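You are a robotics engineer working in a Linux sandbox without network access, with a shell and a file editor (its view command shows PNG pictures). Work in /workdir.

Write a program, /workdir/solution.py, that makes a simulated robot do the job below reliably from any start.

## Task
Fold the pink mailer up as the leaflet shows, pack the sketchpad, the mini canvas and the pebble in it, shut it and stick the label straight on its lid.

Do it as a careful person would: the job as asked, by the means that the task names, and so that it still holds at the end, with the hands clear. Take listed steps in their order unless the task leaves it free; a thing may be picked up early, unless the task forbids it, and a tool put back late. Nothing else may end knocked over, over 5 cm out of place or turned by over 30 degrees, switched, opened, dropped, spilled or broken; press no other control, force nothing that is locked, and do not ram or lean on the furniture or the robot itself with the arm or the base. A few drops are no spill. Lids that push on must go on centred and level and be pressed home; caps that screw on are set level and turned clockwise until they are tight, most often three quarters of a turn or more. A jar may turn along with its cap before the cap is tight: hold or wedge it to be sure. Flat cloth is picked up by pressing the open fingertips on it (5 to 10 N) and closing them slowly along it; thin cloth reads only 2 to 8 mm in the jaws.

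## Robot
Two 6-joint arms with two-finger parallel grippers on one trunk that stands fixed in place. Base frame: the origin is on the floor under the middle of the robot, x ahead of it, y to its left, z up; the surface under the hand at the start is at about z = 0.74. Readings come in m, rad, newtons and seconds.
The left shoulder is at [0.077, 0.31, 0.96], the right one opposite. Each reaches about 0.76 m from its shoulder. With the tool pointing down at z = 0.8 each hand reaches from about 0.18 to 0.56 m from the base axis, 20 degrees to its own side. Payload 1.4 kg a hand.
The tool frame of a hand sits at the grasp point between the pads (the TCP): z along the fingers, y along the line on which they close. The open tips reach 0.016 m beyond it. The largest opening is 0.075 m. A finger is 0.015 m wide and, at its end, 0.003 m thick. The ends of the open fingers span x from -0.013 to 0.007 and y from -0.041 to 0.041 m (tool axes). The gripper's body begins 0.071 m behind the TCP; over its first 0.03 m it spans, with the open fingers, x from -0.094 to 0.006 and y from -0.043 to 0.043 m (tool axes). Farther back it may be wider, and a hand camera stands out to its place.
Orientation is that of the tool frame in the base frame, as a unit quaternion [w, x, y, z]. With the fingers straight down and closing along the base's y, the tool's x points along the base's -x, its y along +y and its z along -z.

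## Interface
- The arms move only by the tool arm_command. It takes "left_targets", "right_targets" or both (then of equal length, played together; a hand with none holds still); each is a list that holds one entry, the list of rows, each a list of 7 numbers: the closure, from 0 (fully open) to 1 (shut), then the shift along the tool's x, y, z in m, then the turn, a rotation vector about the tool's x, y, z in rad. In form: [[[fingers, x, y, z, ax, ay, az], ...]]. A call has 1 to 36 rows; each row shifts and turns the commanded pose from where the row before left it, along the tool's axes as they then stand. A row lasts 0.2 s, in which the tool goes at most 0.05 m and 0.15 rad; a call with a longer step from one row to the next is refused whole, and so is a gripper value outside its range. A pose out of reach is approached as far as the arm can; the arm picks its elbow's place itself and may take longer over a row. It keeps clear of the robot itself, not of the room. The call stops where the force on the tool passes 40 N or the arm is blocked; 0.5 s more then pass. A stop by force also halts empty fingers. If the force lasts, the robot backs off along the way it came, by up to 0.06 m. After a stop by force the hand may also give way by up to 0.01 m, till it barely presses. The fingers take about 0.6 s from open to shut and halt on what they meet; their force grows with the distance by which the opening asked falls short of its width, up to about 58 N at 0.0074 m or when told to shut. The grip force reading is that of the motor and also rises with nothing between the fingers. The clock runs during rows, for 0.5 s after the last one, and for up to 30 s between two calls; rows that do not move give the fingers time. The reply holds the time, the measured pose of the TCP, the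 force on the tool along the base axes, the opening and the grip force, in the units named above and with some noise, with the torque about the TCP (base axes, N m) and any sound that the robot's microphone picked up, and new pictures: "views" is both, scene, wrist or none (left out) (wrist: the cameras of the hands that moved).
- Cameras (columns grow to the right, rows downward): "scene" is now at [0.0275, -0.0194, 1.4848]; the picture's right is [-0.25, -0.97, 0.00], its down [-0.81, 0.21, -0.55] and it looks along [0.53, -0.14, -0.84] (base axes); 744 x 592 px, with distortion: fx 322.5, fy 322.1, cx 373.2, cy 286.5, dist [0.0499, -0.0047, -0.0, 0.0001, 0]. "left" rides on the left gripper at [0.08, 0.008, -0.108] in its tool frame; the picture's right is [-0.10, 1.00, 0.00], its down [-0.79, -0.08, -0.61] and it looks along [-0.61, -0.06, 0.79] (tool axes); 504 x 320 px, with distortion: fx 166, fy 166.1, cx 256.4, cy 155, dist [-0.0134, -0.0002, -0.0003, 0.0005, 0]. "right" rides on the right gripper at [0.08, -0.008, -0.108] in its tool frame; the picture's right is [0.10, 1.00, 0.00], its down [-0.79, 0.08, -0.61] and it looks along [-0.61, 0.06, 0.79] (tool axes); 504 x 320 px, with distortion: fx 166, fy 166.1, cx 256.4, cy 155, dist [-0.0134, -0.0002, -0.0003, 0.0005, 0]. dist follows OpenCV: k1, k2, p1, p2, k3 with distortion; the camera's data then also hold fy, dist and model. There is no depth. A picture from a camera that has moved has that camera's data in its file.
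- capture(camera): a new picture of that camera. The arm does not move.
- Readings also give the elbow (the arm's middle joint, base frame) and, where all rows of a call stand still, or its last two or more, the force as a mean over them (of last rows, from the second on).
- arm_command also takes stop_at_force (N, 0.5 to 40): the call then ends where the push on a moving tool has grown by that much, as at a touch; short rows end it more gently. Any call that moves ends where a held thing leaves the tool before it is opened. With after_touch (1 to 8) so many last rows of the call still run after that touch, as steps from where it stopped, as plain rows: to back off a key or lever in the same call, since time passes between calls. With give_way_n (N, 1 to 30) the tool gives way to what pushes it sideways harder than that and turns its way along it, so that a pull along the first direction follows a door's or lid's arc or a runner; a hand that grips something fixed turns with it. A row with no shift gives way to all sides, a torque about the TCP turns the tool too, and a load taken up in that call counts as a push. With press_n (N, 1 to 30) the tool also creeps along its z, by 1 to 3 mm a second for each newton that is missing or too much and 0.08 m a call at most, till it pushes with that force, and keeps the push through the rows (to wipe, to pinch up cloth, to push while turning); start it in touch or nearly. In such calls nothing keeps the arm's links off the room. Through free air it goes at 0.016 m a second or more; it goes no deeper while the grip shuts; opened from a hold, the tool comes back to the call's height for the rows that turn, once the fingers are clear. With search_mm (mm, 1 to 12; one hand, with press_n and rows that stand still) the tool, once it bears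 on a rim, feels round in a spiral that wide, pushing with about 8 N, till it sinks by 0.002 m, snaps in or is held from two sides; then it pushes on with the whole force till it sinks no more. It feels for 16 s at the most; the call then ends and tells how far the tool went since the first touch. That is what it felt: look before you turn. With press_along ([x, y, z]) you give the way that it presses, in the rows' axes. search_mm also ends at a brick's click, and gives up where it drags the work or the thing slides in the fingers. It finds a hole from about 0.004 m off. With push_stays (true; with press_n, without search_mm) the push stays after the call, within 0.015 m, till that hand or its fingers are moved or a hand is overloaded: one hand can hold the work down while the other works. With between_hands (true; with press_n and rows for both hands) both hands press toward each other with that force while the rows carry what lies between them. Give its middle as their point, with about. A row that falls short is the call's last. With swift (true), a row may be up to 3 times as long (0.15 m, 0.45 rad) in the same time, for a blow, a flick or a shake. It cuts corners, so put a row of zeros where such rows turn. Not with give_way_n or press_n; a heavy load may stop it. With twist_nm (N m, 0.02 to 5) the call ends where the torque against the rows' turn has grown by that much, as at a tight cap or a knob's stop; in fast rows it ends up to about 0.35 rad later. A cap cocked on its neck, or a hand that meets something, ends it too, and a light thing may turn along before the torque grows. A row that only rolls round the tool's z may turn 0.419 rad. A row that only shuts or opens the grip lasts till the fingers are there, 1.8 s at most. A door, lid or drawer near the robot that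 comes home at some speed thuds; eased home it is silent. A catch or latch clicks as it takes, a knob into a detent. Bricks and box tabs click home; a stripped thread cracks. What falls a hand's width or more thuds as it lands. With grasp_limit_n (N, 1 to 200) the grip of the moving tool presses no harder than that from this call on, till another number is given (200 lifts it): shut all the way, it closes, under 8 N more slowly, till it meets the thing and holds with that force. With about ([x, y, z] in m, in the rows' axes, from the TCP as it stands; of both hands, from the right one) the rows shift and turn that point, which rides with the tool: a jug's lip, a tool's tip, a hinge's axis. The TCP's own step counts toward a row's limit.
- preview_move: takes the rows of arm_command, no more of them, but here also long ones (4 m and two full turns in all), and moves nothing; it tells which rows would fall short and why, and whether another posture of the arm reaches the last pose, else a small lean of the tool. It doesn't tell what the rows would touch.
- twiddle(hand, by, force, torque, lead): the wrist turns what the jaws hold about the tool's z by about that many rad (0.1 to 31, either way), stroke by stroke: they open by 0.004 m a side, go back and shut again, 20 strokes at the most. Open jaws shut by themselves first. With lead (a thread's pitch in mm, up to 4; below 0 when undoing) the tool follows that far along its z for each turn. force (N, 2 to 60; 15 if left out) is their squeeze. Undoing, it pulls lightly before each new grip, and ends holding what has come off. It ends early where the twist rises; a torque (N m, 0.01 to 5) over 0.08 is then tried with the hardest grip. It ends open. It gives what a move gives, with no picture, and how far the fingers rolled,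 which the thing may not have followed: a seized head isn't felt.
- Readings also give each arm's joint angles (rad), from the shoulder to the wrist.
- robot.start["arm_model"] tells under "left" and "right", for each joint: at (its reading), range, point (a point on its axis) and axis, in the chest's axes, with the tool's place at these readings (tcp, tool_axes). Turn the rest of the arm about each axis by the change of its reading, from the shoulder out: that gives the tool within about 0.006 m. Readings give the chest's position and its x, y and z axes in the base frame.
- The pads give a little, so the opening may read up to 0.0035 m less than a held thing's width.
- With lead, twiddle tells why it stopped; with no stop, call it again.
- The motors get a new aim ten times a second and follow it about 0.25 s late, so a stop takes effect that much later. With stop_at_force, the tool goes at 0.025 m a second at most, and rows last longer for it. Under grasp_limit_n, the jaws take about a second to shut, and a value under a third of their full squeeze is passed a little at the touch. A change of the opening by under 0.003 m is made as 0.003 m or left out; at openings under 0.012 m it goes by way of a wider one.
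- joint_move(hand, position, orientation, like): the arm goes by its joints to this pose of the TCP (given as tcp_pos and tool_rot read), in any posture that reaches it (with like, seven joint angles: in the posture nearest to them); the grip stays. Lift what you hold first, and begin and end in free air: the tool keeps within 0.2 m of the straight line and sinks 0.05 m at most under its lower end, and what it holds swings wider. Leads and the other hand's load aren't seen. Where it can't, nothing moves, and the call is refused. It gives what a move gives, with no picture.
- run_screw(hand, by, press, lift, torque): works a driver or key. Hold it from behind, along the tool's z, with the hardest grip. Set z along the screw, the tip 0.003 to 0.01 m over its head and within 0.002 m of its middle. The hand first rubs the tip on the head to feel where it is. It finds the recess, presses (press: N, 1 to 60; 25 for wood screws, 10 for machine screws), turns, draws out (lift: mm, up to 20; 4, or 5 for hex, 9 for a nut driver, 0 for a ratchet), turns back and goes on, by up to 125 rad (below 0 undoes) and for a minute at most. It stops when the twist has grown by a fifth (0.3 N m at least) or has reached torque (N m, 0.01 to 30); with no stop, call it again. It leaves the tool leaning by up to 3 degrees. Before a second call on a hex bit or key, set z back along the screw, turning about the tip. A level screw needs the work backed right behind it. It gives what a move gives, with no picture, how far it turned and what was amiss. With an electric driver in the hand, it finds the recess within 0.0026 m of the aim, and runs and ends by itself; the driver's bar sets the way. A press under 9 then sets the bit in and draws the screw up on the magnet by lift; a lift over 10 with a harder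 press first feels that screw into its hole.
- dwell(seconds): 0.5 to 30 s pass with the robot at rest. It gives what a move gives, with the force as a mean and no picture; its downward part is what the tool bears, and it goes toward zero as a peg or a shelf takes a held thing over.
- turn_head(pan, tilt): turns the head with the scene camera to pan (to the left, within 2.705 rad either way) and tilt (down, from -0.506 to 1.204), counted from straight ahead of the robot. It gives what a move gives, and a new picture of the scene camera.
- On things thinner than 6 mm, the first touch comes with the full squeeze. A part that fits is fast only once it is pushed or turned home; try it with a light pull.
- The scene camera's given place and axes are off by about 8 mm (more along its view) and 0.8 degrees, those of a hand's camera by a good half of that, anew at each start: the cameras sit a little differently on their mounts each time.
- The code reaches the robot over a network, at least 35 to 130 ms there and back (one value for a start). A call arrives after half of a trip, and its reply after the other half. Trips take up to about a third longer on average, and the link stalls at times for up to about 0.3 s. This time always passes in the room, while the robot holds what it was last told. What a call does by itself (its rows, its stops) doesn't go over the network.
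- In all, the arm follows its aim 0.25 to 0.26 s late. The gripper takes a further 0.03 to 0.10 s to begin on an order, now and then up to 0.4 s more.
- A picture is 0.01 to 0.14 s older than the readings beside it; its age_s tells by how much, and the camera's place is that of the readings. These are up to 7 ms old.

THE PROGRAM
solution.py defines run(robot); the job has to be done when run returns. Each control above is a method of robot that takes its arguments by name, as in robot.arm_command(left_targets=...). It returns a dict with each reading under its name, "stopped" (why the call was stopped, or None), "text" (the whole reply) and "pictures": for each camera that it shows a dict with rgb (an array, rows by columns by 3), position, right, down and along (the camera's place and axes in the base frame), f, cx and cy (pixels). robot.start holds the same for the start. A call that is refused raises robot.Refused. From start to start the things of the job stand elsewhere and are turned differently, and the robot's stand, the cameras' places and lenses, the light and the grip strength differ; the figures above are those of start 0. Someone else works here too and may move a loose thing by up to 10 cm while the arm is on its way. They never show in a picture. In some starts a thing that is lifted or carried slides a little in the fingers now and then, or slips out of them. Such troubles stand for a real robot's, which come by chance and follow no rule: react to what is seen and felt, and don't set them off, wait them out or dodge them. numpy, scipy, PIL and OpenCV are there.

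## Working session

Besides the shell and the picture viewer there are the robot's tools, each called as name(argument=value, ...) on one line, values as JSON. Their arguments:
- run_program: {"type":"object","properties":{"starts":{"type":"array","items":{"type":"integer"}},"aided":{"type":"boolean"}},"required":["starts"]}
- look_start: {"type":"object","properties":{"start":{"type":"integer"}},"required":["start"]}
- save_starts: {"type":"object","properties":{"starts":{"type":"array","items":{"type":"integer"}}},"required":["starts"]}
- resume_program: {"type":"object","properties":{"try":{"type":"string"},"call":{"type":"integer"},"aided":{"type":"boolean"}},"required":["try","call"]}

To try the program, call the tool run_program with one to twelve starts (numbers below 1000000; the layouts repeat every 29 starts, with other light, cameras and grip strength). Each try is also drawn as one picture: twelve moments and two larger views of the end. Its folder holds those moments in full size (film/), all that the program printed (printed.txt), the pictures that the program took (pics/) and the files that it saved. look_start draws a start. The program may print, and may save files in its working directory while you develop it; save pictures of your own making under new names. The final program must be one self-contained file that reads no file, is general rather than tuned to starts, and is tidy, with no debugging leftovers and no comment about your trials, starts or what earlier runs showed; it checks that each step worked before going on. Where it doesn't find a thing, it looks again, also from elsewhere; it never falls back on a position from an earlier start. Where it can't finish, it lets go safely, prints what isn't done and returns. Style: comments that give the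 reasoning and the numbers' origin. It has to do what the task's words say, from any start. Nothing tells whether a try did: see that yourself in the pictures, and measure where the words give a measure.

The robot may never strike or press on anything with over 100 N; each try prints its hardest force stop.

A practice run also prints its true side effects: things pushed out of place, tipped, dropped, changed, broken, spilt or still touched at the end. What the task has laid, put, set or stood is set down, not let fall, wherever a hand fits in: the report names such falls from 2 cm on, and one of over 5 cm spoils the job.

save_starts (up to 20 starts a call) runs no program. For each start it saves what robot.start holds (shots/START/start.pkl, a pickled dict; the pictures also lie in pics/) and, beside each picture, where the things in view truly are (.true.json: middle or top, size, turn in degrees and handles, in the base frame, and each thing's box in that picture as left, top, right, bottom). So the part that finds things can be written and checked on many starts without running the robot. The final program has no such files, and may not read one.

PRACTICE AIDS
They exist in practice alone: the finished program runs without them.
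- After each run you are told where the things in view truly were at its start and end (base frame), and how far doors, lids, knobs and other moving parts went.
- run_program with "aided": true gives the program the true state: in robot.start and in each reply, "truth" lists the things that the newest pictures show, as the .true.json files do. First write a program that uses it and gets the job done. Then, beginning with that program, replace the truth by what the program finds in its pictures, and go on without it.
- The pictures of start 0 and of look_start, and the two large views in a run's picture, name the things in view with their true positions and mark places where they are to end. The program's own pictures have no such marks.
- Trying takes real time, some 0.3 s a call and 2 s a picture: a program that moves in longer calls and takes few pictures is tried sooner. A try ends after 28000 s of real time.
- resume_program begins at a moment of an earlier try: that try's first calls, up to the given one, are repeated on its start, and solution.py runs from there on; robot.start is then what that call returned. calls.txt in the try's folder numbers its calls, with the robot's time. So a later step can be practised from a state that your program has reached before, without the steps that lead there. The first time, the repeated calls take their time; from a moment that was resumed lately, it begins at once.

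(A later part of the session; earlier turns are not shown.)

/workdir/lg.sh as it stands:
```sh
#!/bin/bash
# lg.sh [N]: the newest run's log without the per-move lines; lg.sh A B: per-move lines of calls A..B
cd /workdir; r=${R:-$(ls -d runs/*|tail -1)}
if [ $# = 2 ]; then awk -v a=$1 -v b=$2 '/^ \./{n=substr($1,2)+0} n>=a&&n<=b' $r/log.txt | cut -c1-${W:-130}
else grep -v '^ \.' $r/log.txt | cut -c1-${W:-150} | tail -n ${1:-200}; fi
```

```bash
cd /workdir; cat src/fold.py
```

```text
# ------------------------------------------------------------------------------------------- creasing the flat blank
#
# Every crease springs back, so each flap is first bent well past the angle at which it is needed. Flat card offers
# nothing to grip: a hand stands astride the crease, one fingertip pressing the panel beside it and the other on the
# table beyond the flap, closes till it holds the flap by its edge, and rolls over the first fingertip.

EAR_LENGTH, INNER_LENGTH = .0557, .062


def astride(G, s, X, Y, pitch):
    """Makes waypoints for a hand astride the crease at (s X, Y): the inner fingertip u beyond it, the hand leaning inwards.

    The push acts at the inner fingertip, or with share 0 between the two.
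    """
    def W(u, lean, gap, up=0, force=0, share=1, **pace):
        # A leaning finger touches with a corner, which lifts the middle of its end.
        Z = CARD + .003 * sin(max(lean, 0)) + .008 * abs(sin(pitch)) * cos(lean) + up
        w = way(G.box.frame, [s * (X + u), Y, Z], FRONT, (-s * lean, pitch), (-s, 0, 0), gap, push=downward(force), **pace)
        across = np.array([0, (share - 1) * w.at[1], 0])
        w.tip, w.at = w.tip @ pose(p=across), w.at + across
        return w

    G.need(G.desk.margin(apply(G.box.frame, [s * (X + .07), Y, 0])), .008, .025, "the table's edge")
    return W


def unhand(G, arm, W, lean):
    G.move(arm, W(-.004, lean - 5, OPEN, force=10), W(-.004, 15, OPEN, force=4), W(-.009, 0, OPEN, .008))


def first_stroke(G, arm, W, size, lean):
    """Lifts a flat flap. The jaws close by position, since friction at the pressed tips would stall a light grip."""
    u = (size - OPEN) / 2 - .001
    G.move(arm, W(u, -4, OPEN, .015), W(u, -4, OPEN, speed=.04), W(u, -4, OPEN, force=16, share=0),
           W(-.004, -4, size + .004, force=18, share=.4, grip=size - .001, speed=.03, wait=2), squeeze=HARD)
    G.move(arm, W(-.003, -3, size + .002, force=20, grip=0, wait=2), squeeze=10)
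    held = size if G.rehearsing else arm.opening
    G.move(arm, W(-.003, 8, held, force=20, grip=0, turn=.25), W(-.003, lean, held - .004, force=15, grip=0, turn=.5))
    unhand(G, arm, W, lean)


def lift_flap(G, arm, s, pitch):
    """Bends an inner side wall up a little, so that a finger can get under the side flap later."""
    # Between ears that stand, the gripper's body only fits if the fingers are near the front.
    W = astride(G, s, .1631, -.035 * (max(G.box.angle[ear(t, s)] for t in WALL) > 30), pitch)
    G.jump(arm, W(-.007, 0, OPEN, .075, wait=1))
    look(G, arm, loose={('inner', s): 3})
    G.box.expect({('inner', s): 6}, {('inner', s): 18})
    first_stroke(G, arm, W, INNER_LENGTH, 47)
    G.move(arm, W(-.009, 0, OPEN, .075, wait=1))
    check(G, arm, .006)


def raise_ear(G, arm, s, t, pitch):
    """Strokes an ear up till it slides between the pads, and then presses it down on its wall.

    Only that leaves it upright. An ear that leans out would come down on the side flap and press its set out.
    """
    name, W = ear(t, s), astride(G, s, .09, t * .085, pitch)

    def over(angle, force, share):
        # The inner fingertip stays on the wall beyond the ear's end, while the outer one pushes the ear 40 mm up.
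        u, Z = polar(.04, angle) + polar(.002, angle - 90) + (.059, -CARD / 2)
        return W(-.059, math.degrees(math.atan2(Z, u)), math.hypot(u, Z), force=force, share=share, speed=.08, turn=.45)

    G.jump(arm, W(-.009, 0, OPEN, .075, wait=1))
    look(G, arm, loose={name: 5})
    start = G.box.angle[name]
    G.box.expect({name: 8}, {name: 88}, {name: 70}, {name: 45}, {name: 25})
    if start < 10:
        first_stroke(G, arm, W, EAR_LENGTH, 58)
    elif start < 62:
        G.move(arm, W(-.009, 0, OPEN, .012))
    for stroke in range(0 if start >= 62 else 1 if G.rehearsing else 4):
        G.move(arm, W(-.009, 0, OPEN, speed=.04), W(-.009, 0, OPEN, force=20),
               W(-.009, 0, .008 if stroke else .056, force=20, grip=0, speed=.03, wait=3), squeeze=9)
        held = .045 if G.rehearsing else arm.opening
        G.move(arm, W(-.009, 0, held, force=20, grip=0), W(-.006 if held > .02 else -.01, 58, max(CARD, held - .006), force=16, grip=0, turn=.55))
        by_its_faces = arm.opening < .01
        unhand(G, arm, W, 58)
        if by_its_faces:
            break
    G.move(arm, W(-.045, 0, OPEN, .012), W(-.059, 8, OPEN, .008), W(-.059, 8, OPEN, speed=.04), W(-.059, 14, OPEN, force=12),
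           *[over(angle, 14 + 5 * u, .5 * u) for u, angle in zip(np.linspace(0, 1, 6), np.linspace(92, 170, 6))], squeeze=HARD)
    G.say('flat', arm)  #dev
    G.move(arm, over(150, 12, .2), over(120, 10, 0), W(-.059, 22, OPEN, force=6), W(-.059, 12, OPEN), W(-.048, 0, OPEN, .02),
           W(-.045, 0, OPEN, .075, wait=1))
    check(G, arm, .008)


def flat_jobs(box):
    """What is left to do on the flat blank: (step, its arguments after the arm), the side flaps first."""
    if max(box.angle['front'], box.angle['back']) > 12:
        return []
    flaps = [(lift_flap, (s,)) for s in (1, -1) if box.angle['inner', s] < 11 and not hooked(box, s)]
    return flaps + [(raise_ear, (s, t)) for s in (1, -1) for t in (1, -1) if box.angle[ear(t, s)] < 79]


def flat_job(G, step, where):
    G.do(step, [(arm, *where, pitch) for arm in G.arms[::-1] for pitch in PITCHES])


def crease_blank(G):
    """Does one of these jobs: where the blank lies, if there is room for it, or else after moving the blank."""
    jobs = flat_jobs(G.box)
    for job in jobs:
        if G.ease_of(flat_job, *job, floor=.6):
            return flat_job(G, *job)
    if max(G.box.angle[ear(t, s)] for t in WALL for s in WALL) > 55:
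        return arrange(G, (.41, -.22, -90), lambda G: flat_job(G, *jobs[0]))
    G.do(flat_job, [job for job in jobs if job[0] is raise_ear])


# ------------------------------------------------------------------------------------------------------ the side flaps

def creased(box, s):
    return box.angle['top', s] + box.angle['inner', s] > 42


def hooked(box, s):
    return box.angle['outer', s] > 32 or creased(box, s)


def on_outer(outer, r=.0632, off=0):
    """The point r up an outer wall that is raised by so many degrees, and off it outwards, in the terms of at_side."""
    return [0, CARD / 2] + r * np.array([-cos(outer), sin(outer)]) - off * np.array([sin(outer), cos(outer)])


def hold_base(G, arm, X, Y, lean):
    def W(up, **pace):
        return way(G.box.frame, [X, Y, .004 + up], FRONT, lean, gap=0, **pace)

    G.jump(arm, W(.09))
    G.move(arm, W(.015 + .09 * sin(G.box.angle['base'])), W(0, speed=.04), W(0, push=downward(16)))
    G.box.bend({'base': 0})
    arm.let_go = lambda: G.move(arm, W(.005), W(.09))


def hook_flap(G, arm, s, pitch):
    """Gets a finger under the side flap's lifted edge and swings the flap up past upright; it then rests at 44 degrees."""
    def W(u, Z, lean, **pace):
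        return way(G.box.frame, [s * (.0931 + u), 0, Z + .008 * abs(sin(pitch))], FRONT, (s * lean, pitch), (s, 0, 0), .035, **pace)

    G.jump(arm, W(.15, .075, 40, wait=1))
    look(G, arm, loose={('inner', s): 4, ('outer', s): 3})
    G.box.expect({('outer', s): 7, ('inner', s): 4}, {('outer', s): 43}, {('outer', s): 22})
    arc = [W(*polar(.108, a) + (0, CARD / 2), 40 - a / 8, push=(-2 * s * sin(a), 0, 2 * cos(a)), speed=.1) for a in range(12, 109, 12)]
    G.move(arm, W(.15, .015, 40), W(.145, .008, 40, speed=.05), W(.11, .008, 40, speed=.06), *arc,
           W(.02, .115, 25, speed=.1), W(.06, .13, 30), W(.11, .14, 35, wait=1))
    check(G, arm)


def crease_top(G, arm, s, pitch, lean):
    """Breaks the crease at the top of an outer wall. It is the stiffer of the two there and would stay straight in the roll.

    The jaws slide down over the inner wall and grip right up to that crease, so that a turn of the hand bends it alone.
    """
    W = at_side(G.box, s, -.03, pitch)

    def V(outer, slope, gap, out=0, force=0, **pace):
        middle, across = on_outer(outer) + out * np.array([-cos(slope), sin(slope)]), polar(gap / 2, 90 - slope)
        return W(middle + across, middle - across, force, share=.5, **pace)

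    outer = G.box.angle['outer', s]
    G.jump(arm, V(outer, outer + 12, .045, .09, wait=1))
    look(G, arm, loose={('outer', s): 4, ('inner', s): 4})
    outer = G.box.angle['outer', s]
    G.box.expect({('outer', s): 8, ('top', s): 6, ('inner', s): 6}, {('outer', s): 20, ('top', s): 48, ('inner', s): 16},
                 {('outer', s): 10, ('top', s): 5, ('inner', s): 30})
    G.move(arm, V(outer, outer + 10, .045, .04), V(outer, outer + 8, .036, .012, speed=.08, wait=1))
    G.move(arm, G.trimmed(arm, V(outer, outer + 6, .036, -.001, speed=.04)))
    G.clasp(arm, 0, 30)
    G.move(arm, *[V(outer + u * (12 - outer), outer + 6 + u * (84 + lean - outer), CARD, -.001 * (1 - u), 5 * u, grip=0, turn=.5)
                  for u in (.25, .5, .75, 1)])
    G.say('bend', arm)  #dev
    G.move(arm, V(24, 108, CARD, force=3, grip=0), V(24, 92, CARD, grip=0, turn=.5), V(24, 92, .035), V(24, 80, .04, .1, wait=1),
           squeeze=HARD)
    check(G, arm, .008)


def hook_left(G):
    G.do(hold_base, [(G.right, X, 0, (lean, pitch)) for X, lean in ((.04, 15), (.065, 30)) for pitch in PITCHES[:4]])
    G.do(hook_flap, [(G.left, -1, pitch) for pitch in PITCHES])
    G.release(G.right)


def crease_side(G, s, arms):
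    G.do(crease_top, [(arm, s, pitch, lean) for arm in arms for lean in (32, 26) for pitch in (-8, -15, -22, -30)])


# ------------------------------------------------------------------------------------------- the front and back walls

def raise_wall(G, arm, s, t, first, last, keep):
    """Bends a wall up by its ear in strokes, in each of which the hand's pitch goes from first to last.

    With keep, the hand stays on the ear with the wall upright; else the wall is left resting at about 35 degrees.
    """
    box, name, W = G.box, WALL[t], functools.partial(on_ear, G.box, s, t)
    loose = {name: 6, ear(t, s): 6}

    def V(angle, *height_and_jaws, **pace):
        return W(angle, first - t * (angle - start), *height_and_jaws, **pace)

    G.jump(arm, W(box.angle[name], -5, .06, True, wait=1))
    look(G, arm, loose=loose)
    G.move(arm, W(box.angle[name], first / 2, .035, True))
    for stroke in range(5):
        start = box.angle[name]
        bend = min(98, start + abs(last - first))
        # The card lags the hand by some 4 degrees, and the lid's weight takes 4 from where the back wall rests.
        rest = max(start, rest_after(bend - 4) - 4 * (t > 0))
        box.expect(loose, {name: rest})
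        G.move(arm, V(start, 0, True, speed=.08), V(start, wait=1))
        confirm_grip(G, arm, 'the ear')
        final = keep and bend > 88
        if final:
            # The other hand has kept the blank from rocking between the strokes, and has to be gone before this one.
            G.release(G.other(arm))
            G.park(G.other(arm))
        G.move(arm, *[V(a, push=downward(6), turn=.5) for a in np.linspace(start, bend, 5)[1:]])
        G.say('stroke', arm)  #dev
        if final:
            G.need(bend, 85, 96, 'the strokes are too short')
            box.bend({name: bend - 6})
            arm.let_go = lambda: G.move(arm, V(bend - 4), V(bend - 4, 0, True), V(bend - 4, .05, True), W(90, -25, .1, True))
            return
        G.move(arm, *[V(a, push=downward(3)) for a in np.linspace(bend, rest + 2, 3)[1:]], V(rest), V(rest, 0, True))
        box.bend({name: rest})
        if not keep and (rest > 33 or stroke == 3):
            G.need(rest, 22, 33, 'the strokes are too short')
            G.move(arm, V(rest, .03, True), W(rest, -5, .06, True, wait=1))
            return check(G, arm, .006)
        sight(G, arm, loose=loose)
    raise Trouble('the back wall does not come upright')


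def hold_ear(G, arm, s, pitch):
    """Takes the upright back wall over by its other ear."""
    def W(wall, *height_and_jaws, **pace):
        return on_ear(G.box, s, 1, wall, pitch + 90 - wall, *height_and_jaws, **pace)

    G.jump(arm, W(90, .07, True, wait=1))
    # An ear that leans out may have pressed the side flap down.
    look(G, arm, loose={'front': 3, 'back': 4, ear(1, s): 5, ('outer', s): 5, 'lid': 3}, guesses=[{}, {('outer', s): 5}])
    wall = G.box.angle['back']
    G.move(arm, W(wall, .03, True), W(wall, 0, True, speed=.08), W(wall, wait=1))
    confirm_grip(G, arm, 'the ear')
    G.move(arm, W(93, push=downward(12)))
    G.box.bend({'back': 89})
    arm.let_go = lambda: G.move(arm, W(91), W(91, 0, True), W(91, .09, True))


def capture(G, arm, s, tilt):
    """Holds both walls upright with one hand, its fingertips on the top edges of the two ears of one side.

    One fingertip presses on the front ear's edge towards the wall's crease, so that it doesn't slip, and drags the front
    wall up; then the other one lands on the back ear.
    """
    box = G.box

    def edge(t, wall):
        out = .024 * cos(box.angle[ear(t, s)]) * np.interp(wall, (70, 92), (1, .4))
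        return np.r_[s * (.0905 + out), on_wall(t, wall, .024, .061)]

    def W(a, b, wall=92, **pace):
        # The hand leans away from the other one at first, but not at the end, where its wrist would ride up on the lid.
        return pair(box.frame, a, b, (s, 0, 0), (s * np.interp(wall, (45, 80), (12, tilt)), 0), **pace)

    def V(wall, off=0, force=0, up=0, **pace):
        # The fingertip is 21 degrees ahead of the wall, as seen from the crease.
        radial, onward = np.r_[0, polar(1, 159 - wall)], np.r_[0, polar(1, 69 - wall)]
        p = edge(-1, wall) + off * radial + up * UP
        return W(p, p + np.r_[0, polar(gap, 6)], wall, push=.08 * max(0, wall - start) * onward - force * radial, **pace)

    gap, start = length(edge(1, 92) - edge(-1, 92)), box.angle['front']
    G.jump(arm, V(start, .012, up=.03, wait=1))
    look(G, arm, loose={'front': 4, 'back': 3, ear(-1, s): 4, ear(1, s): 4})
    start = box.angle['front']
    G.move(arm, V(start, .012), V(start, speed=.04), V(start, force=4, speed=.03), V(start + 15, force=7, speed=.05),
           *[V(wall, force=8, speed=.06) for wall in np.linspace(start + 15, 92, 4)[1:]])
    G.say('one', arm)  #dev
    # A finger that has missed the edge sinks by as much as it was to push.
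    if not G.rehearsing and arm.lag[2] < -.006 and not FAKE:
        raise Trouble('the finger has slipped off the front ear')
    a, b = edge(-1, 92), edge(1, 92)
    G.move(arm, W(a, b, share=.2, push=(0, 2, -14), turn=.3), W(a, b, share=.5, push=downward(20), grip=gap - .005))
    box.bend({'front': 90, 'back': 90})
    arm.let_go = lambda: withdraw(G, arm, OPEN, .08)


def roll_side(G, arm, s, pitch, lean):
    """Raises an outer wall, rolls the inner one over the ears, and presses on the ridge till the tabs click."""
    box, W = G.box, at_side(G.box, s, -.015, pitch)
    flap = ('outer', s), ('top', s), ('inner', s)

    def inner_tip(p, gap, lean, *push, **pace):
        return W(p, p - polar(gap, lean), *push, **pace)

    def outer_tip(q, gap, lean, *push, **pace):
        return W(q + polar(gap, lean), q, *push, **pace)

    def under(outer, off=0, force=0, **pace):
        # While the wall is flatter than the fingers, their side lifts its upper edge; later their tips push on its face.
        tilt = np.interp(outer, (30, 100), (lean, 25))
        normal, reach = min(tilt, 90 - outer), np.interp(outer, (40, 80), (.024, .014))
        inwards, Z = on_outer(outer) + polar(reach, normal - 90) - polar(np.interp(outer, (40, 60), (.008, .004)) + off, normal)
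        return inner_tip((inwards, max(Z, .006)), .001, tilt, force, outer - 90, grip=0, **pace)

    def ridge(Z, *push, **pace):
        return outer_tip((.005, Z), .002, 8, *push, share=.5, grip=0, **pace)

    G.jump(arm, inner_tip((-.08, .085), .04, lean - 6, wait=1))
    look(G, arm, loose={'front': 4, 'back': 4, flap[0]: 6, flap[1]: 4, flap[2]: 4})
    if min(box.angle['front'], box.angle['back']) < 80:
        raise Trouble('the walls have fallen back')
    box.expect(dict.fromkeys(flap, 8), dict.fromkeys(flap, 90), dict(zip(flap, (45, 55, 45))), dict(zip(flap, (45, 50, 15))))
    # The shut fingers lift the outer wall from below and bend it past upright, so that it comes to rest half up.
    start = min(box.angle[flap[0]], 45)
    G.move(arm, inner_tip((-.078, .045), .001, lean), under(start, .014, speed=.08), under(start, .004, speed=.04),
           *[under(outer, force=3, speed=.08) for outer in np.linspace(start, 102, 6)[1:]],
           under(70), under(45, .002), inner_tip((-.06, .05), .001, lean), inner_tip((-.045, .072), .04, lean - 2, wait=1))
    G.say('rest', arm)  #dev
    # One finger now pushes the outer wall up and the other one the inner wall over; the hand turns upright and goes down.
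    G.move(arm, outer_tip(on_outer(50, .056, .006), .04, lean - 2, 2, 20, speed=.08), outer_tip(on_outer(70, .052, .002), .04, 38, 4, 10, speed=.08),
           outer_tip(on_outer(90, .05, .0015), .036, 35, 5, 20, speed=.08), outer_tip(on_outer(90, .044, .002), .036, 14, 4, 60, speed=.08),
           outer_tip(on_outer(90, .03, .002), .036, 0, 3, 90, speed=.08), outer_tip(on_outer(90, .016, .002), .036, 0, speed=.08),
           W([.0083, .016], [-.0015, .016], share=.8, grip=0, wait=3))
    G.say('shut', arm)  #dev
    G.move(arm, W([.016, .016], [-.004, .016], share=.5, wait=1), W([.016, .082], [-.004, .082], share=.5), ridge(.082, wait=1),
           ridge(.069, speed=.03), ridge(.068, 20, wait=2), ridge(.069), ridge(.09), outer_tip((-.025, .115), .04, 10, share=.5, wait=1))
    check(G, arm)
    if G.rehearsing or 'click' in G.heard or FAKE:
        box.locked = (*box.locked, s)
        box.bend(dict.fromkeys((*flap, ear(-1, s), ear(1, s), 'front', 'back'), 90))


def raise_front(G):
    G.do(raise_wall, [(G.right, 1, -1, first, last, False) for first, last in ((-35, 25), (-30, 25), (-25, 25), (-20, 25), (-25, 18))])


def lock_left(G):
    """The walls only stay up once a side is locked, so the right hand keeps them up while the left one rolls its side."""
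    left, right = G.arms
    G.do(hold_base, [(left, -.015, -.025, (-12, pitch)) for pitch in (-27, -33)])
    G.do(raise_wall, [(right, 1, 1, first, last, True) for first, last in ((25, -42), (25, -34), (18, -42), (32, -28))])
    G.do(hold_ear, [(left, -1, pitch) for pitch in (-33, -38, -43, -27)])
    G.do(capture, [(right, 1, tilt) for tilt in (3, 6)])
    for _ in range(2):
        G.do(roll_side, [(left, -1, pitch, lean) for lean in (44, 36) for pitch in (-25, -19, -31)])
        if -1 in G.box.locked:
            return G.release(right)
    raise Trouble('the left side has not clicked')


def lock_right(G):
    if not hooked(G.box, 1):
        G.do(hook_flap, [(G.right, 1, pitch) for pitch in (-16, -8, -24, 0)])
    if hooked(G.box, 1) and not creased(G.box, 1):
        crease_side(G, 1, [G.right])
    if creased(G.box, 1):
        G.do(roll_side, [(G.right, 1, pitch, lean) for lean in (44, 36) for pitch in (-22, -30, -15)])
```

```bash
cd /workdir; for s in 5 8 9 13; do echo == $s; R=runs/069_start$s W=130 ./lg.sh 400 | awk '/locking the left side \|/{f=1} f' | head -42; done
```

```text
== 5
== locking the left side | call 145 t 330 real 426 [418 -163 -87]
> bring_there (0.4 -0.09 -130) ease 0.73 the mailer 
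> drag R 1 1 -8 (0.4 -0.09 -130) 
look147 r  213/16 dm[-0 -3 -1] d[0 -1 0] back=-2(0) Rbe=88(89)
look152 r  216/20 dm[1 -1 -1] d[1 -0 0] back=-2(-0) Rbe=88(89)
> hold_base L -0.015 -0.025 (-12 -27) 
> raise_wall R 1 1 25 -42 1 ease 0.37 the strokes are too short 
look157 r  207/19 dm[1 -1 -1] d[-0 -0 -0] back=-2(-0) Rbe=88(89)
stroke back=67 dm[-1 1 1] 
look163 r  122/58 dm[1 -2 -1] d[1 -1 -0] back=23(25) Rbe=88(90)
stroke back=91 dm[-0 2 -0] 
> hold_ear L -1 -33 
look170 l  179/55 dm[1 -2 -0] d[1 0 -0] front=34 back=89(91) lid=3 Lbe=87(89) Lo=23
> capture R 1 3 ease 0.95 the mailer 
look175 r  175/29 dm[-3 2 -0] d[1 1 -2] front=33(33) back=89(92) Rfe=86(87) Rbe=85
one Lbe=92 Li=12 Lt=54 Rfe=93 dm[3 -2 0] 
> roll_side L -1 -25 36 ease 0.95 the other arm 
look181 l  194/51 dm[1 -1 -1] d[3 -3 -1] front=94(92) back=88 Lo=24(23) Lt=50(54) Li=16(12)
rest Li=12 Lo=50 Lt=54 Rfe=93 dm[-1 1 1] 
shut Li=110 Lo=90 Lt=70 Rfe=93 dm[0 -0 -0] 
look187 l  190/25 dm[1 1 -0] d[2 1 -0] Lo=49(49) Lt=61(56) Li=51(60)
> roll_side L -1 -31 44 
look189 l  182/32 dm[2 -0 -0] d[1 -1 -0] front=94(92) back=86 Lo=51(49) Lt=61(56) Li=51(60)
rest Li=59 Lt=55 Rfe=92 dm[-2 0 0] 
shut Li=110 Lo=90 Lt=70 Rfe=92 dm[-2 0 0] 
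look195 l  230/28 dm[2 1 -0] d[-0 1 -0] Lo=90(90) Lt=93(70) Li=93(107)
locking the left side: the left side has not clicked
== looking round | call 195 t 453 real 612 [412 -94 -133]
look201 s  239/22 dm[-4 -2 0] d[16 -12 -6] base=-1 front=93 back=80 Lfe=87 Lbe=87 Lo=89 Lt=93 Li=93 Lw=-3 Rfe=86(88) Rbe=85(86) Ro
> overview R 0.356 -0.217 -20 
look203 r  137/56 dm[-5 0 1] d[-1 2 1] front=92(82)
look204 r  201/27 dm[0 -2 -1] d[5 -2 -2] base=0 front=83(82) back=81(82) Lfe=87 Lbe=87 Lo=90 Lt=93 Li=93 Lw=-1 Rfe=86(88) Rbe=84(8
== locking the left side | call 204 t 472 real 631 [410 -97 -133]
> bring_there (0.42 -0.12 -121) ease 0.20 out of reach 
> drag R 1 -1 -8 (0.42 -0.12 -121) 
look206 r  191/44 dm[-1 -3 -1] d[-1 -1 -0] front=83(82) Rfe=87(88)
look211 r  192/44 dm[-0 -4 -1] d[-1 7 4] front=83(82) Rfe=87(86)
> hold_base L -0.015 -0.025 (-12 -27) 
> raise_wall R 1 1 18 -42 1 ease 0.33 the mailer 
look216 r  153/26 dm[-1 -2 0] d[4 4 4] front=83(75) back=75(75) Lt=93(50) Li=93(72) Rbe=84(86)
stroke Rbe=92 back=92 front=54 lid=-45 dm[3 5 2] 
> hold_ear L -1 -33 
== 8
== locking the left side | call 160 t 376 real 462 [414 -166 -84]
> bring_there (0.4 -0.12 -139) ease 0.39 the table's edge 
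> drag R 1 1 -8 (0.4 -0.12 -139) ease 0.88 the table's edge 
look162 r  241/17 dm[-3 -9 -1] d[0 -1 0] back=-1(-0) Rbe=84(85)
look167 r  237/15 dm[-2 -7 -0] d[-3 0 1] back=-1(0) Rbe=84(86)
> hold_base L -0.015 -0.025 (-12 -27) 
> raise_wall R 1 1 25 -42 1 ease 0.39 the strokes are too short 
look172 r  234/14 dm[-2 -7 -0] d[-0 0 0] back=-2(0) Lt=50(57) Rbe=84(86)
stroke Rbe=90 back=66 dm[2 7 0] 
look178 r  144/47 dm[-1 -9 -1] d[1 -2 -0] back=24(25) Rbe=84(86)
stroke back=92 dm[2 8 1] 
> hold_ear L -1 -33 
look185 l  176/66 dm[-5 -9 -1] d[-3 -1 -0] front=34 back=90(92) lid=3 Lbe=86(88) Lo=19
> capture R 1 3 ease 0.74 the other arm 
look190 r  216/24 dm[-5 -3 -1] d[3 3 -1] front=33 back=89(92) Rfe=87(88) Rbe=85
one Lbe=91 Li=11 Lt=57 Rfe=94 dm[5 3 1] 
> roll_side L -1 -31 36 ease 0.42 the other arm 
look196 l  181/52 dm[-6 -5 -1] d[0 -2 -1] front=93(92) back=89 Lo=19(19) Lt=50(57) Li=17(11)
rest Li=12 Lo=45 Lt=56 Rfe=93 dm[6 5 1] 
shut Li=94 Lo=90 Lt=76 Rfe=93 dm[6 5 1] 
look202 l  178/33 dm[-3 -4 -1] d[4 1 0] Lo=50(50) Lt=62(56) Li=52(60)
> roll_side L -1 -31 36 ease 0.08 out of reach 
look204 l  193/43 dm[-6 -5 -1] d[-3 -0 -0] front=92(91) back=90 Lo=51(50) Lt=62(56) Li=52(60)
rest Li=60 Lo=88 Lt=56 Rfe=92 dm[6 5 1] 
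shut Lbe=90 Li=60 Lo=90 Lt=55 Rbe=90 Rfe=93 dm[1 -2 -0] 
look210 l  168/19 dm[-4 -5 -0] d[-3 -6 -1] Lo=50(50) Lt=64(58) Li=54(61) Rfe=87(95)
locking the left side: the left side has not clicked
== looking round | call 210 t 506 real 668 [396 -130 -141]
look216 s  355/11 dm[-3 -6 -0] d[-5 -2 0] base=0 front=53 back=46 Lfe=87 Lbe=87 Lo=49 Lt=64 Li=54 Lw=-1 Rfe=85(88) Rbe=85(86) Ro=1
> overview R 0.35 -0.252 -20 
look218 r  254/43 dm[-4 -6 -0] d[-1 -0 -0] 
look219 r  255/43 dm[-4 -6 -0] d[0 -0 -0] base=-0 front=52(53) back=46(48) Lfe=88 Lbe=89 Lo=50 Lt=63 Li=53 Lw=-2 Rfe=87(88) Rbe=84
== locking the left side | call 219 t 526 real 686 [399 -132 -141]
> bring_there (0.42 -0.09 -130) ease 0.43 the other arm 
> drag R 1 1 -8 (0.42 -0.09 -130) 
look221 r  180/66 dm[-4 -6 -1] d[-0 0 -0] back=47(48) Rbe=84(86)
look226 r  185/73 dm[-3 -6 -1] d[0 -2 -0] back=46(48) Rbe=84(86)
> hold_base L -0.015 -0.025 (-12 -27) 
> raise_wall R 1 1 18 -42 1 
look231 r  156/60 dm[-3 -7 -1] d[0 -1 0] back=47(48) Lt=63(52) Rbe=84(86)
stroke Rbe=89 back=90 dm[3 6 1] 
> hold_ear L -1 -33 
== 9
== locking the left side | call 140 t 337 real 431 [434 -172 -89]
> bring_there (0.4 -0.21 -130) ease 0.38 the other arm 
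> drag R 1 1 -8 (0.4 -0.21 -130) 
look142 r  221/25 dm[-25 -9 -2] d[10 1 0] back=-1(-0) Rbe=88(89)
look147 r  218/21 dm[-35 -8 -2] d[-0 2 0] back=-1(-0) Rbe=88(89)
> hold_base L -0.015 -0.025 (-12 -27) ease 0.98 out of reach 
> raise_wall R 1 1 25 -42 1 ease 0.40 the strokes are too short 
look152 r  213/21 dm[-36 -7 -2] d[-1 1 0] back=-1(-0) Rbe=88(89)
stroke back=66 dm[34 6 0] 
look158 r  134/43 dm[-36 -9 -2] d[-2 -3 -1] back=23(24) Rbe=88(89)
stroke back=90 dm[32 7 2] 
> hold_ear L -1 -43 
look165 l  173/76 dm[-31 -5 -2] d[1 2 0] front=36 back=89 lid=2 Lbe=86(87) Lo=26(27)
locking the left side: stopped in row 4 (left hand): the arm was blocked; the commanded pose is now the measured one
== looking round | call 167 t 422 real 581 [401 -203 -130]
look174 s  436/5 dm[-29 -7 -2] d[-1 2 -2] base=0 front=35 back=43 Lfe=88 Lbe=86 Lo=27 Lt=47 Li=14 Lw=-0 Rfe=85(85) Rbe=88(89) Ro=1
> overview R 0.354 -0.323 -20 
look176 r  291/35 dm[-31 -7 -2] d[-2 -0 -0] 
look177 r  288/34 dm[-31 -7 -2] d[0 0 -0] base=0 front=34(36) back=44(45) Lfe=88 Lbe=88 Lo=26 Lt=47 Li=15 Lw=-1 Rfe=83(85) Rbe=87(
== locking the left side | call 177 t 446 real 604 [402 -203 -128]
> bring_there (0.42 -0.18 -130) ease 0.49 the other arm 
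> drag R 1 1 -8 (0.42 -0.18 -130) 
look179 r  194/50 dm[-34 -11 -2] d[-3 -4 0] back=45(45) Rbe=87(89)
look184 r  204/47 dm[-33 -11 -2] d[-1 -0 0] back=45(45) Rbe=87(89)
> hold_base L -0.015 -0.025 (-12 -27) 
> raise_wall R 1 1 18 -42 1 
look189 r  168/46 dm[-34 -11 -2] d[-1 0 0] back=45(45) Rbe=87(89)
stroke back=92 dm[34 11 1] 
> hold_ear L -1 -33 
look197 l  159/60 dm[-32 -9 -2] d[2 2 -0] front=35 back=92 lid=-0 Lbe=88(87) Lo=26
> capture R 1 3 
look202 r  172/40 dm[-34 -5 -3] d[0 3 0] front=34 back=91(92) Rfe=84(85) Rbe=87
one Rfe=80 dm[34 5 3] 
> roll_side L -1 -31 36 ease 0.32 the other arm 
look208 l BAD 65/75 dm[-50 7 -12] d[9 -13 7] front=90(36) back=90 Lo=26(25) Lt=47(45) Li=15(18) Rfe=84(52)
locking the left side: the mailer is not as it was thought to be
== looking round | call 208 t 532 real 704 [420 -178 -130]
look214 s  453/38 dm[-33 -10 -2] d[0 2 -0] base=0 front=36(36) back=42 Lfe=89 Lbe=85 Lo=26 Lt=46 Li=14 Lw=-1 Rfe=84(60) Rbe=87(89)
> overview R 0.39 -0.318 -20 
look216 r  304/30 dm[-33 -9 -2] d[-1 1 -0] Rfe=84(60)
look217 r  298/30 dm[-34 -9 -2] d[-0 -0 0] base=0 front=36(36) back=44(44) Lfe=88 Lbe=85 Lo=24 Lt=46 Li=14 Lw=-1 Rfe=84(60) Rbe=88
== locking the left side | call 217 t 553 real 723 [439 -197 -118]
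== 13
== locking the left side | call 144 t 335 real 433 [464 -232 -124]
> bring_there (0.36 -0.18 -130) ease 0.07 the table's edge 
> drag R 1 1 -8 (0.422 -0.211 -130) 
look146 r  220/15 dm[4 3 0] d[0 -1 0] back=-2(-0) Rbe=88(89)
look151 r  220/12 dm[3 5 1] d[1 -1 0] back=-2(0) Rbe=88(90)
> drag R 1 1 -8 (0.4 -0.2 -130) ease 0.65 the card meets things 
look153 r  224/11 dm[4 4 1] d[0 -2 -0] back=-1(0) Rbe=88(90)
look158 r  220/10 dm[4 4 1] d[-1 0 0] back=-1(0) Rbe=88(89)
> drag R 1 1 -8 (0.387 -0.193 -130) ease 0.63 the card meets things 
look160 r  224/17 dm[3 4 1] d[-0 0 0] back=-2(0) Rbe=88(89)
look165 r  223/16 dm[4 5 1] d[1 -2 0] back=-2(0) Rbe=88(89)
> hold_base L -0.015 -0.025 (-12 -27) 
> raise_wall R 1 1 25 -42 1 ease 0.38 the strokes are too short 
look170 r  209/17 dm[3 4 1] d[-0 -0 -0] back=-2(0) Rbe=88(89)
stroke back=66 dm[-5 -4 -2] 
look176 r  127/43 dm[4 3 1] d[-1 -1 -1] back=22(23) Rbe=88(90)
stroke back=90 dm[-5 -2 -3] 
> hold_ear L -1 -38 ease 0.94 out of reach 
look183 l  187/51 dm[4 2 2] d[-1 -0 -1] front=39 back=88 lid=3 Lbe=86(89) Lo=20(19)
> capture R 1 3 ease 0.40 the other arm 
look188 r  206/30 dm[6 3 1] d[3 -1 0] front=38 back=89(92) Rfe=89(89) Rbe=86
one Li=12 Lt=54 Rfe=96 dm[-6 -3 -1] 
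> roll_side L -1 -31 36 ease 0.08 the other arm 
look194 l  232/42 dm[2 3 1] d[-3 1 1] front=92(92) back=83 Lo=19(19) Lt=49(54) Li=17(12) Rfe=89(96)
rest Lo=42 Lt=55 Rfe=96 dm[-2 -3 -1] 
shut Li=112 Lo=90 Lt=68 Rfe=96 dm[-1 -5 -2] 
look200 l  186/42 dm[4 3 2] d[2 3 2] Lo=49(49) Lt=61(52) Li=52(62)
> roll_side L -1 -31 44 ease 0.07 the other arm 
look202 l  200/31 dm[2 2 2] d[-2 -1 -0] front=92(92) back=83 Lo=50(49) Lt=61(52) Li=51(62)
rest Li=62 Lt=52 Rfe=95 dm[-2 -2 -2] 
shut Li=109 Lo=90 Lt=71 Rfe=95 dm[-2 -3 -2] 
look208 l  185/61 dm[3 2 2] d[1 -1 0] Lo=90(90) Lt=90(70) Li=90(107)
locking the left side: the left side has not clicked
== looking round | call 208 t 476 real 648 [388 -194 -129]
look214 s  269/20 dm[1 4 2] d[21 -12 -7] base=-1 front=85 back=80(82) Lfe=87 Lbe=87 Lo=87 Lt=90 Li=90 Lw=-4 Rfe=89(90) Rbe=86(84) 
> overview R 0.336 -0.312 -20 
look216 r  182/31 dm[2 5 2] d[2 1 -0] 
look217 r  194/29 dm[2 4 2] d[0 -1 -0] base=0 front=82(82) back=81(82) Lfe=86 Lbe=87 Lo=90 Lt=90 Li=90 Lw=1 Rfe=88(90) Rbe=82(84) 
== locking the left side | call 217 t 498 real 670 [387 -192 -129]
> bring_there (0.38 -0.15 -121) ease 0.18 the table's edge 
> drag R -1 1 -8 (0.38 -0.15 -121) ease 0.66 the table's edge 
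look219 r  95/40 dm[5 6 2] d[4 2 -0] back=77(82) Lbe=83 Lt=90(70) Li=90(107)
```

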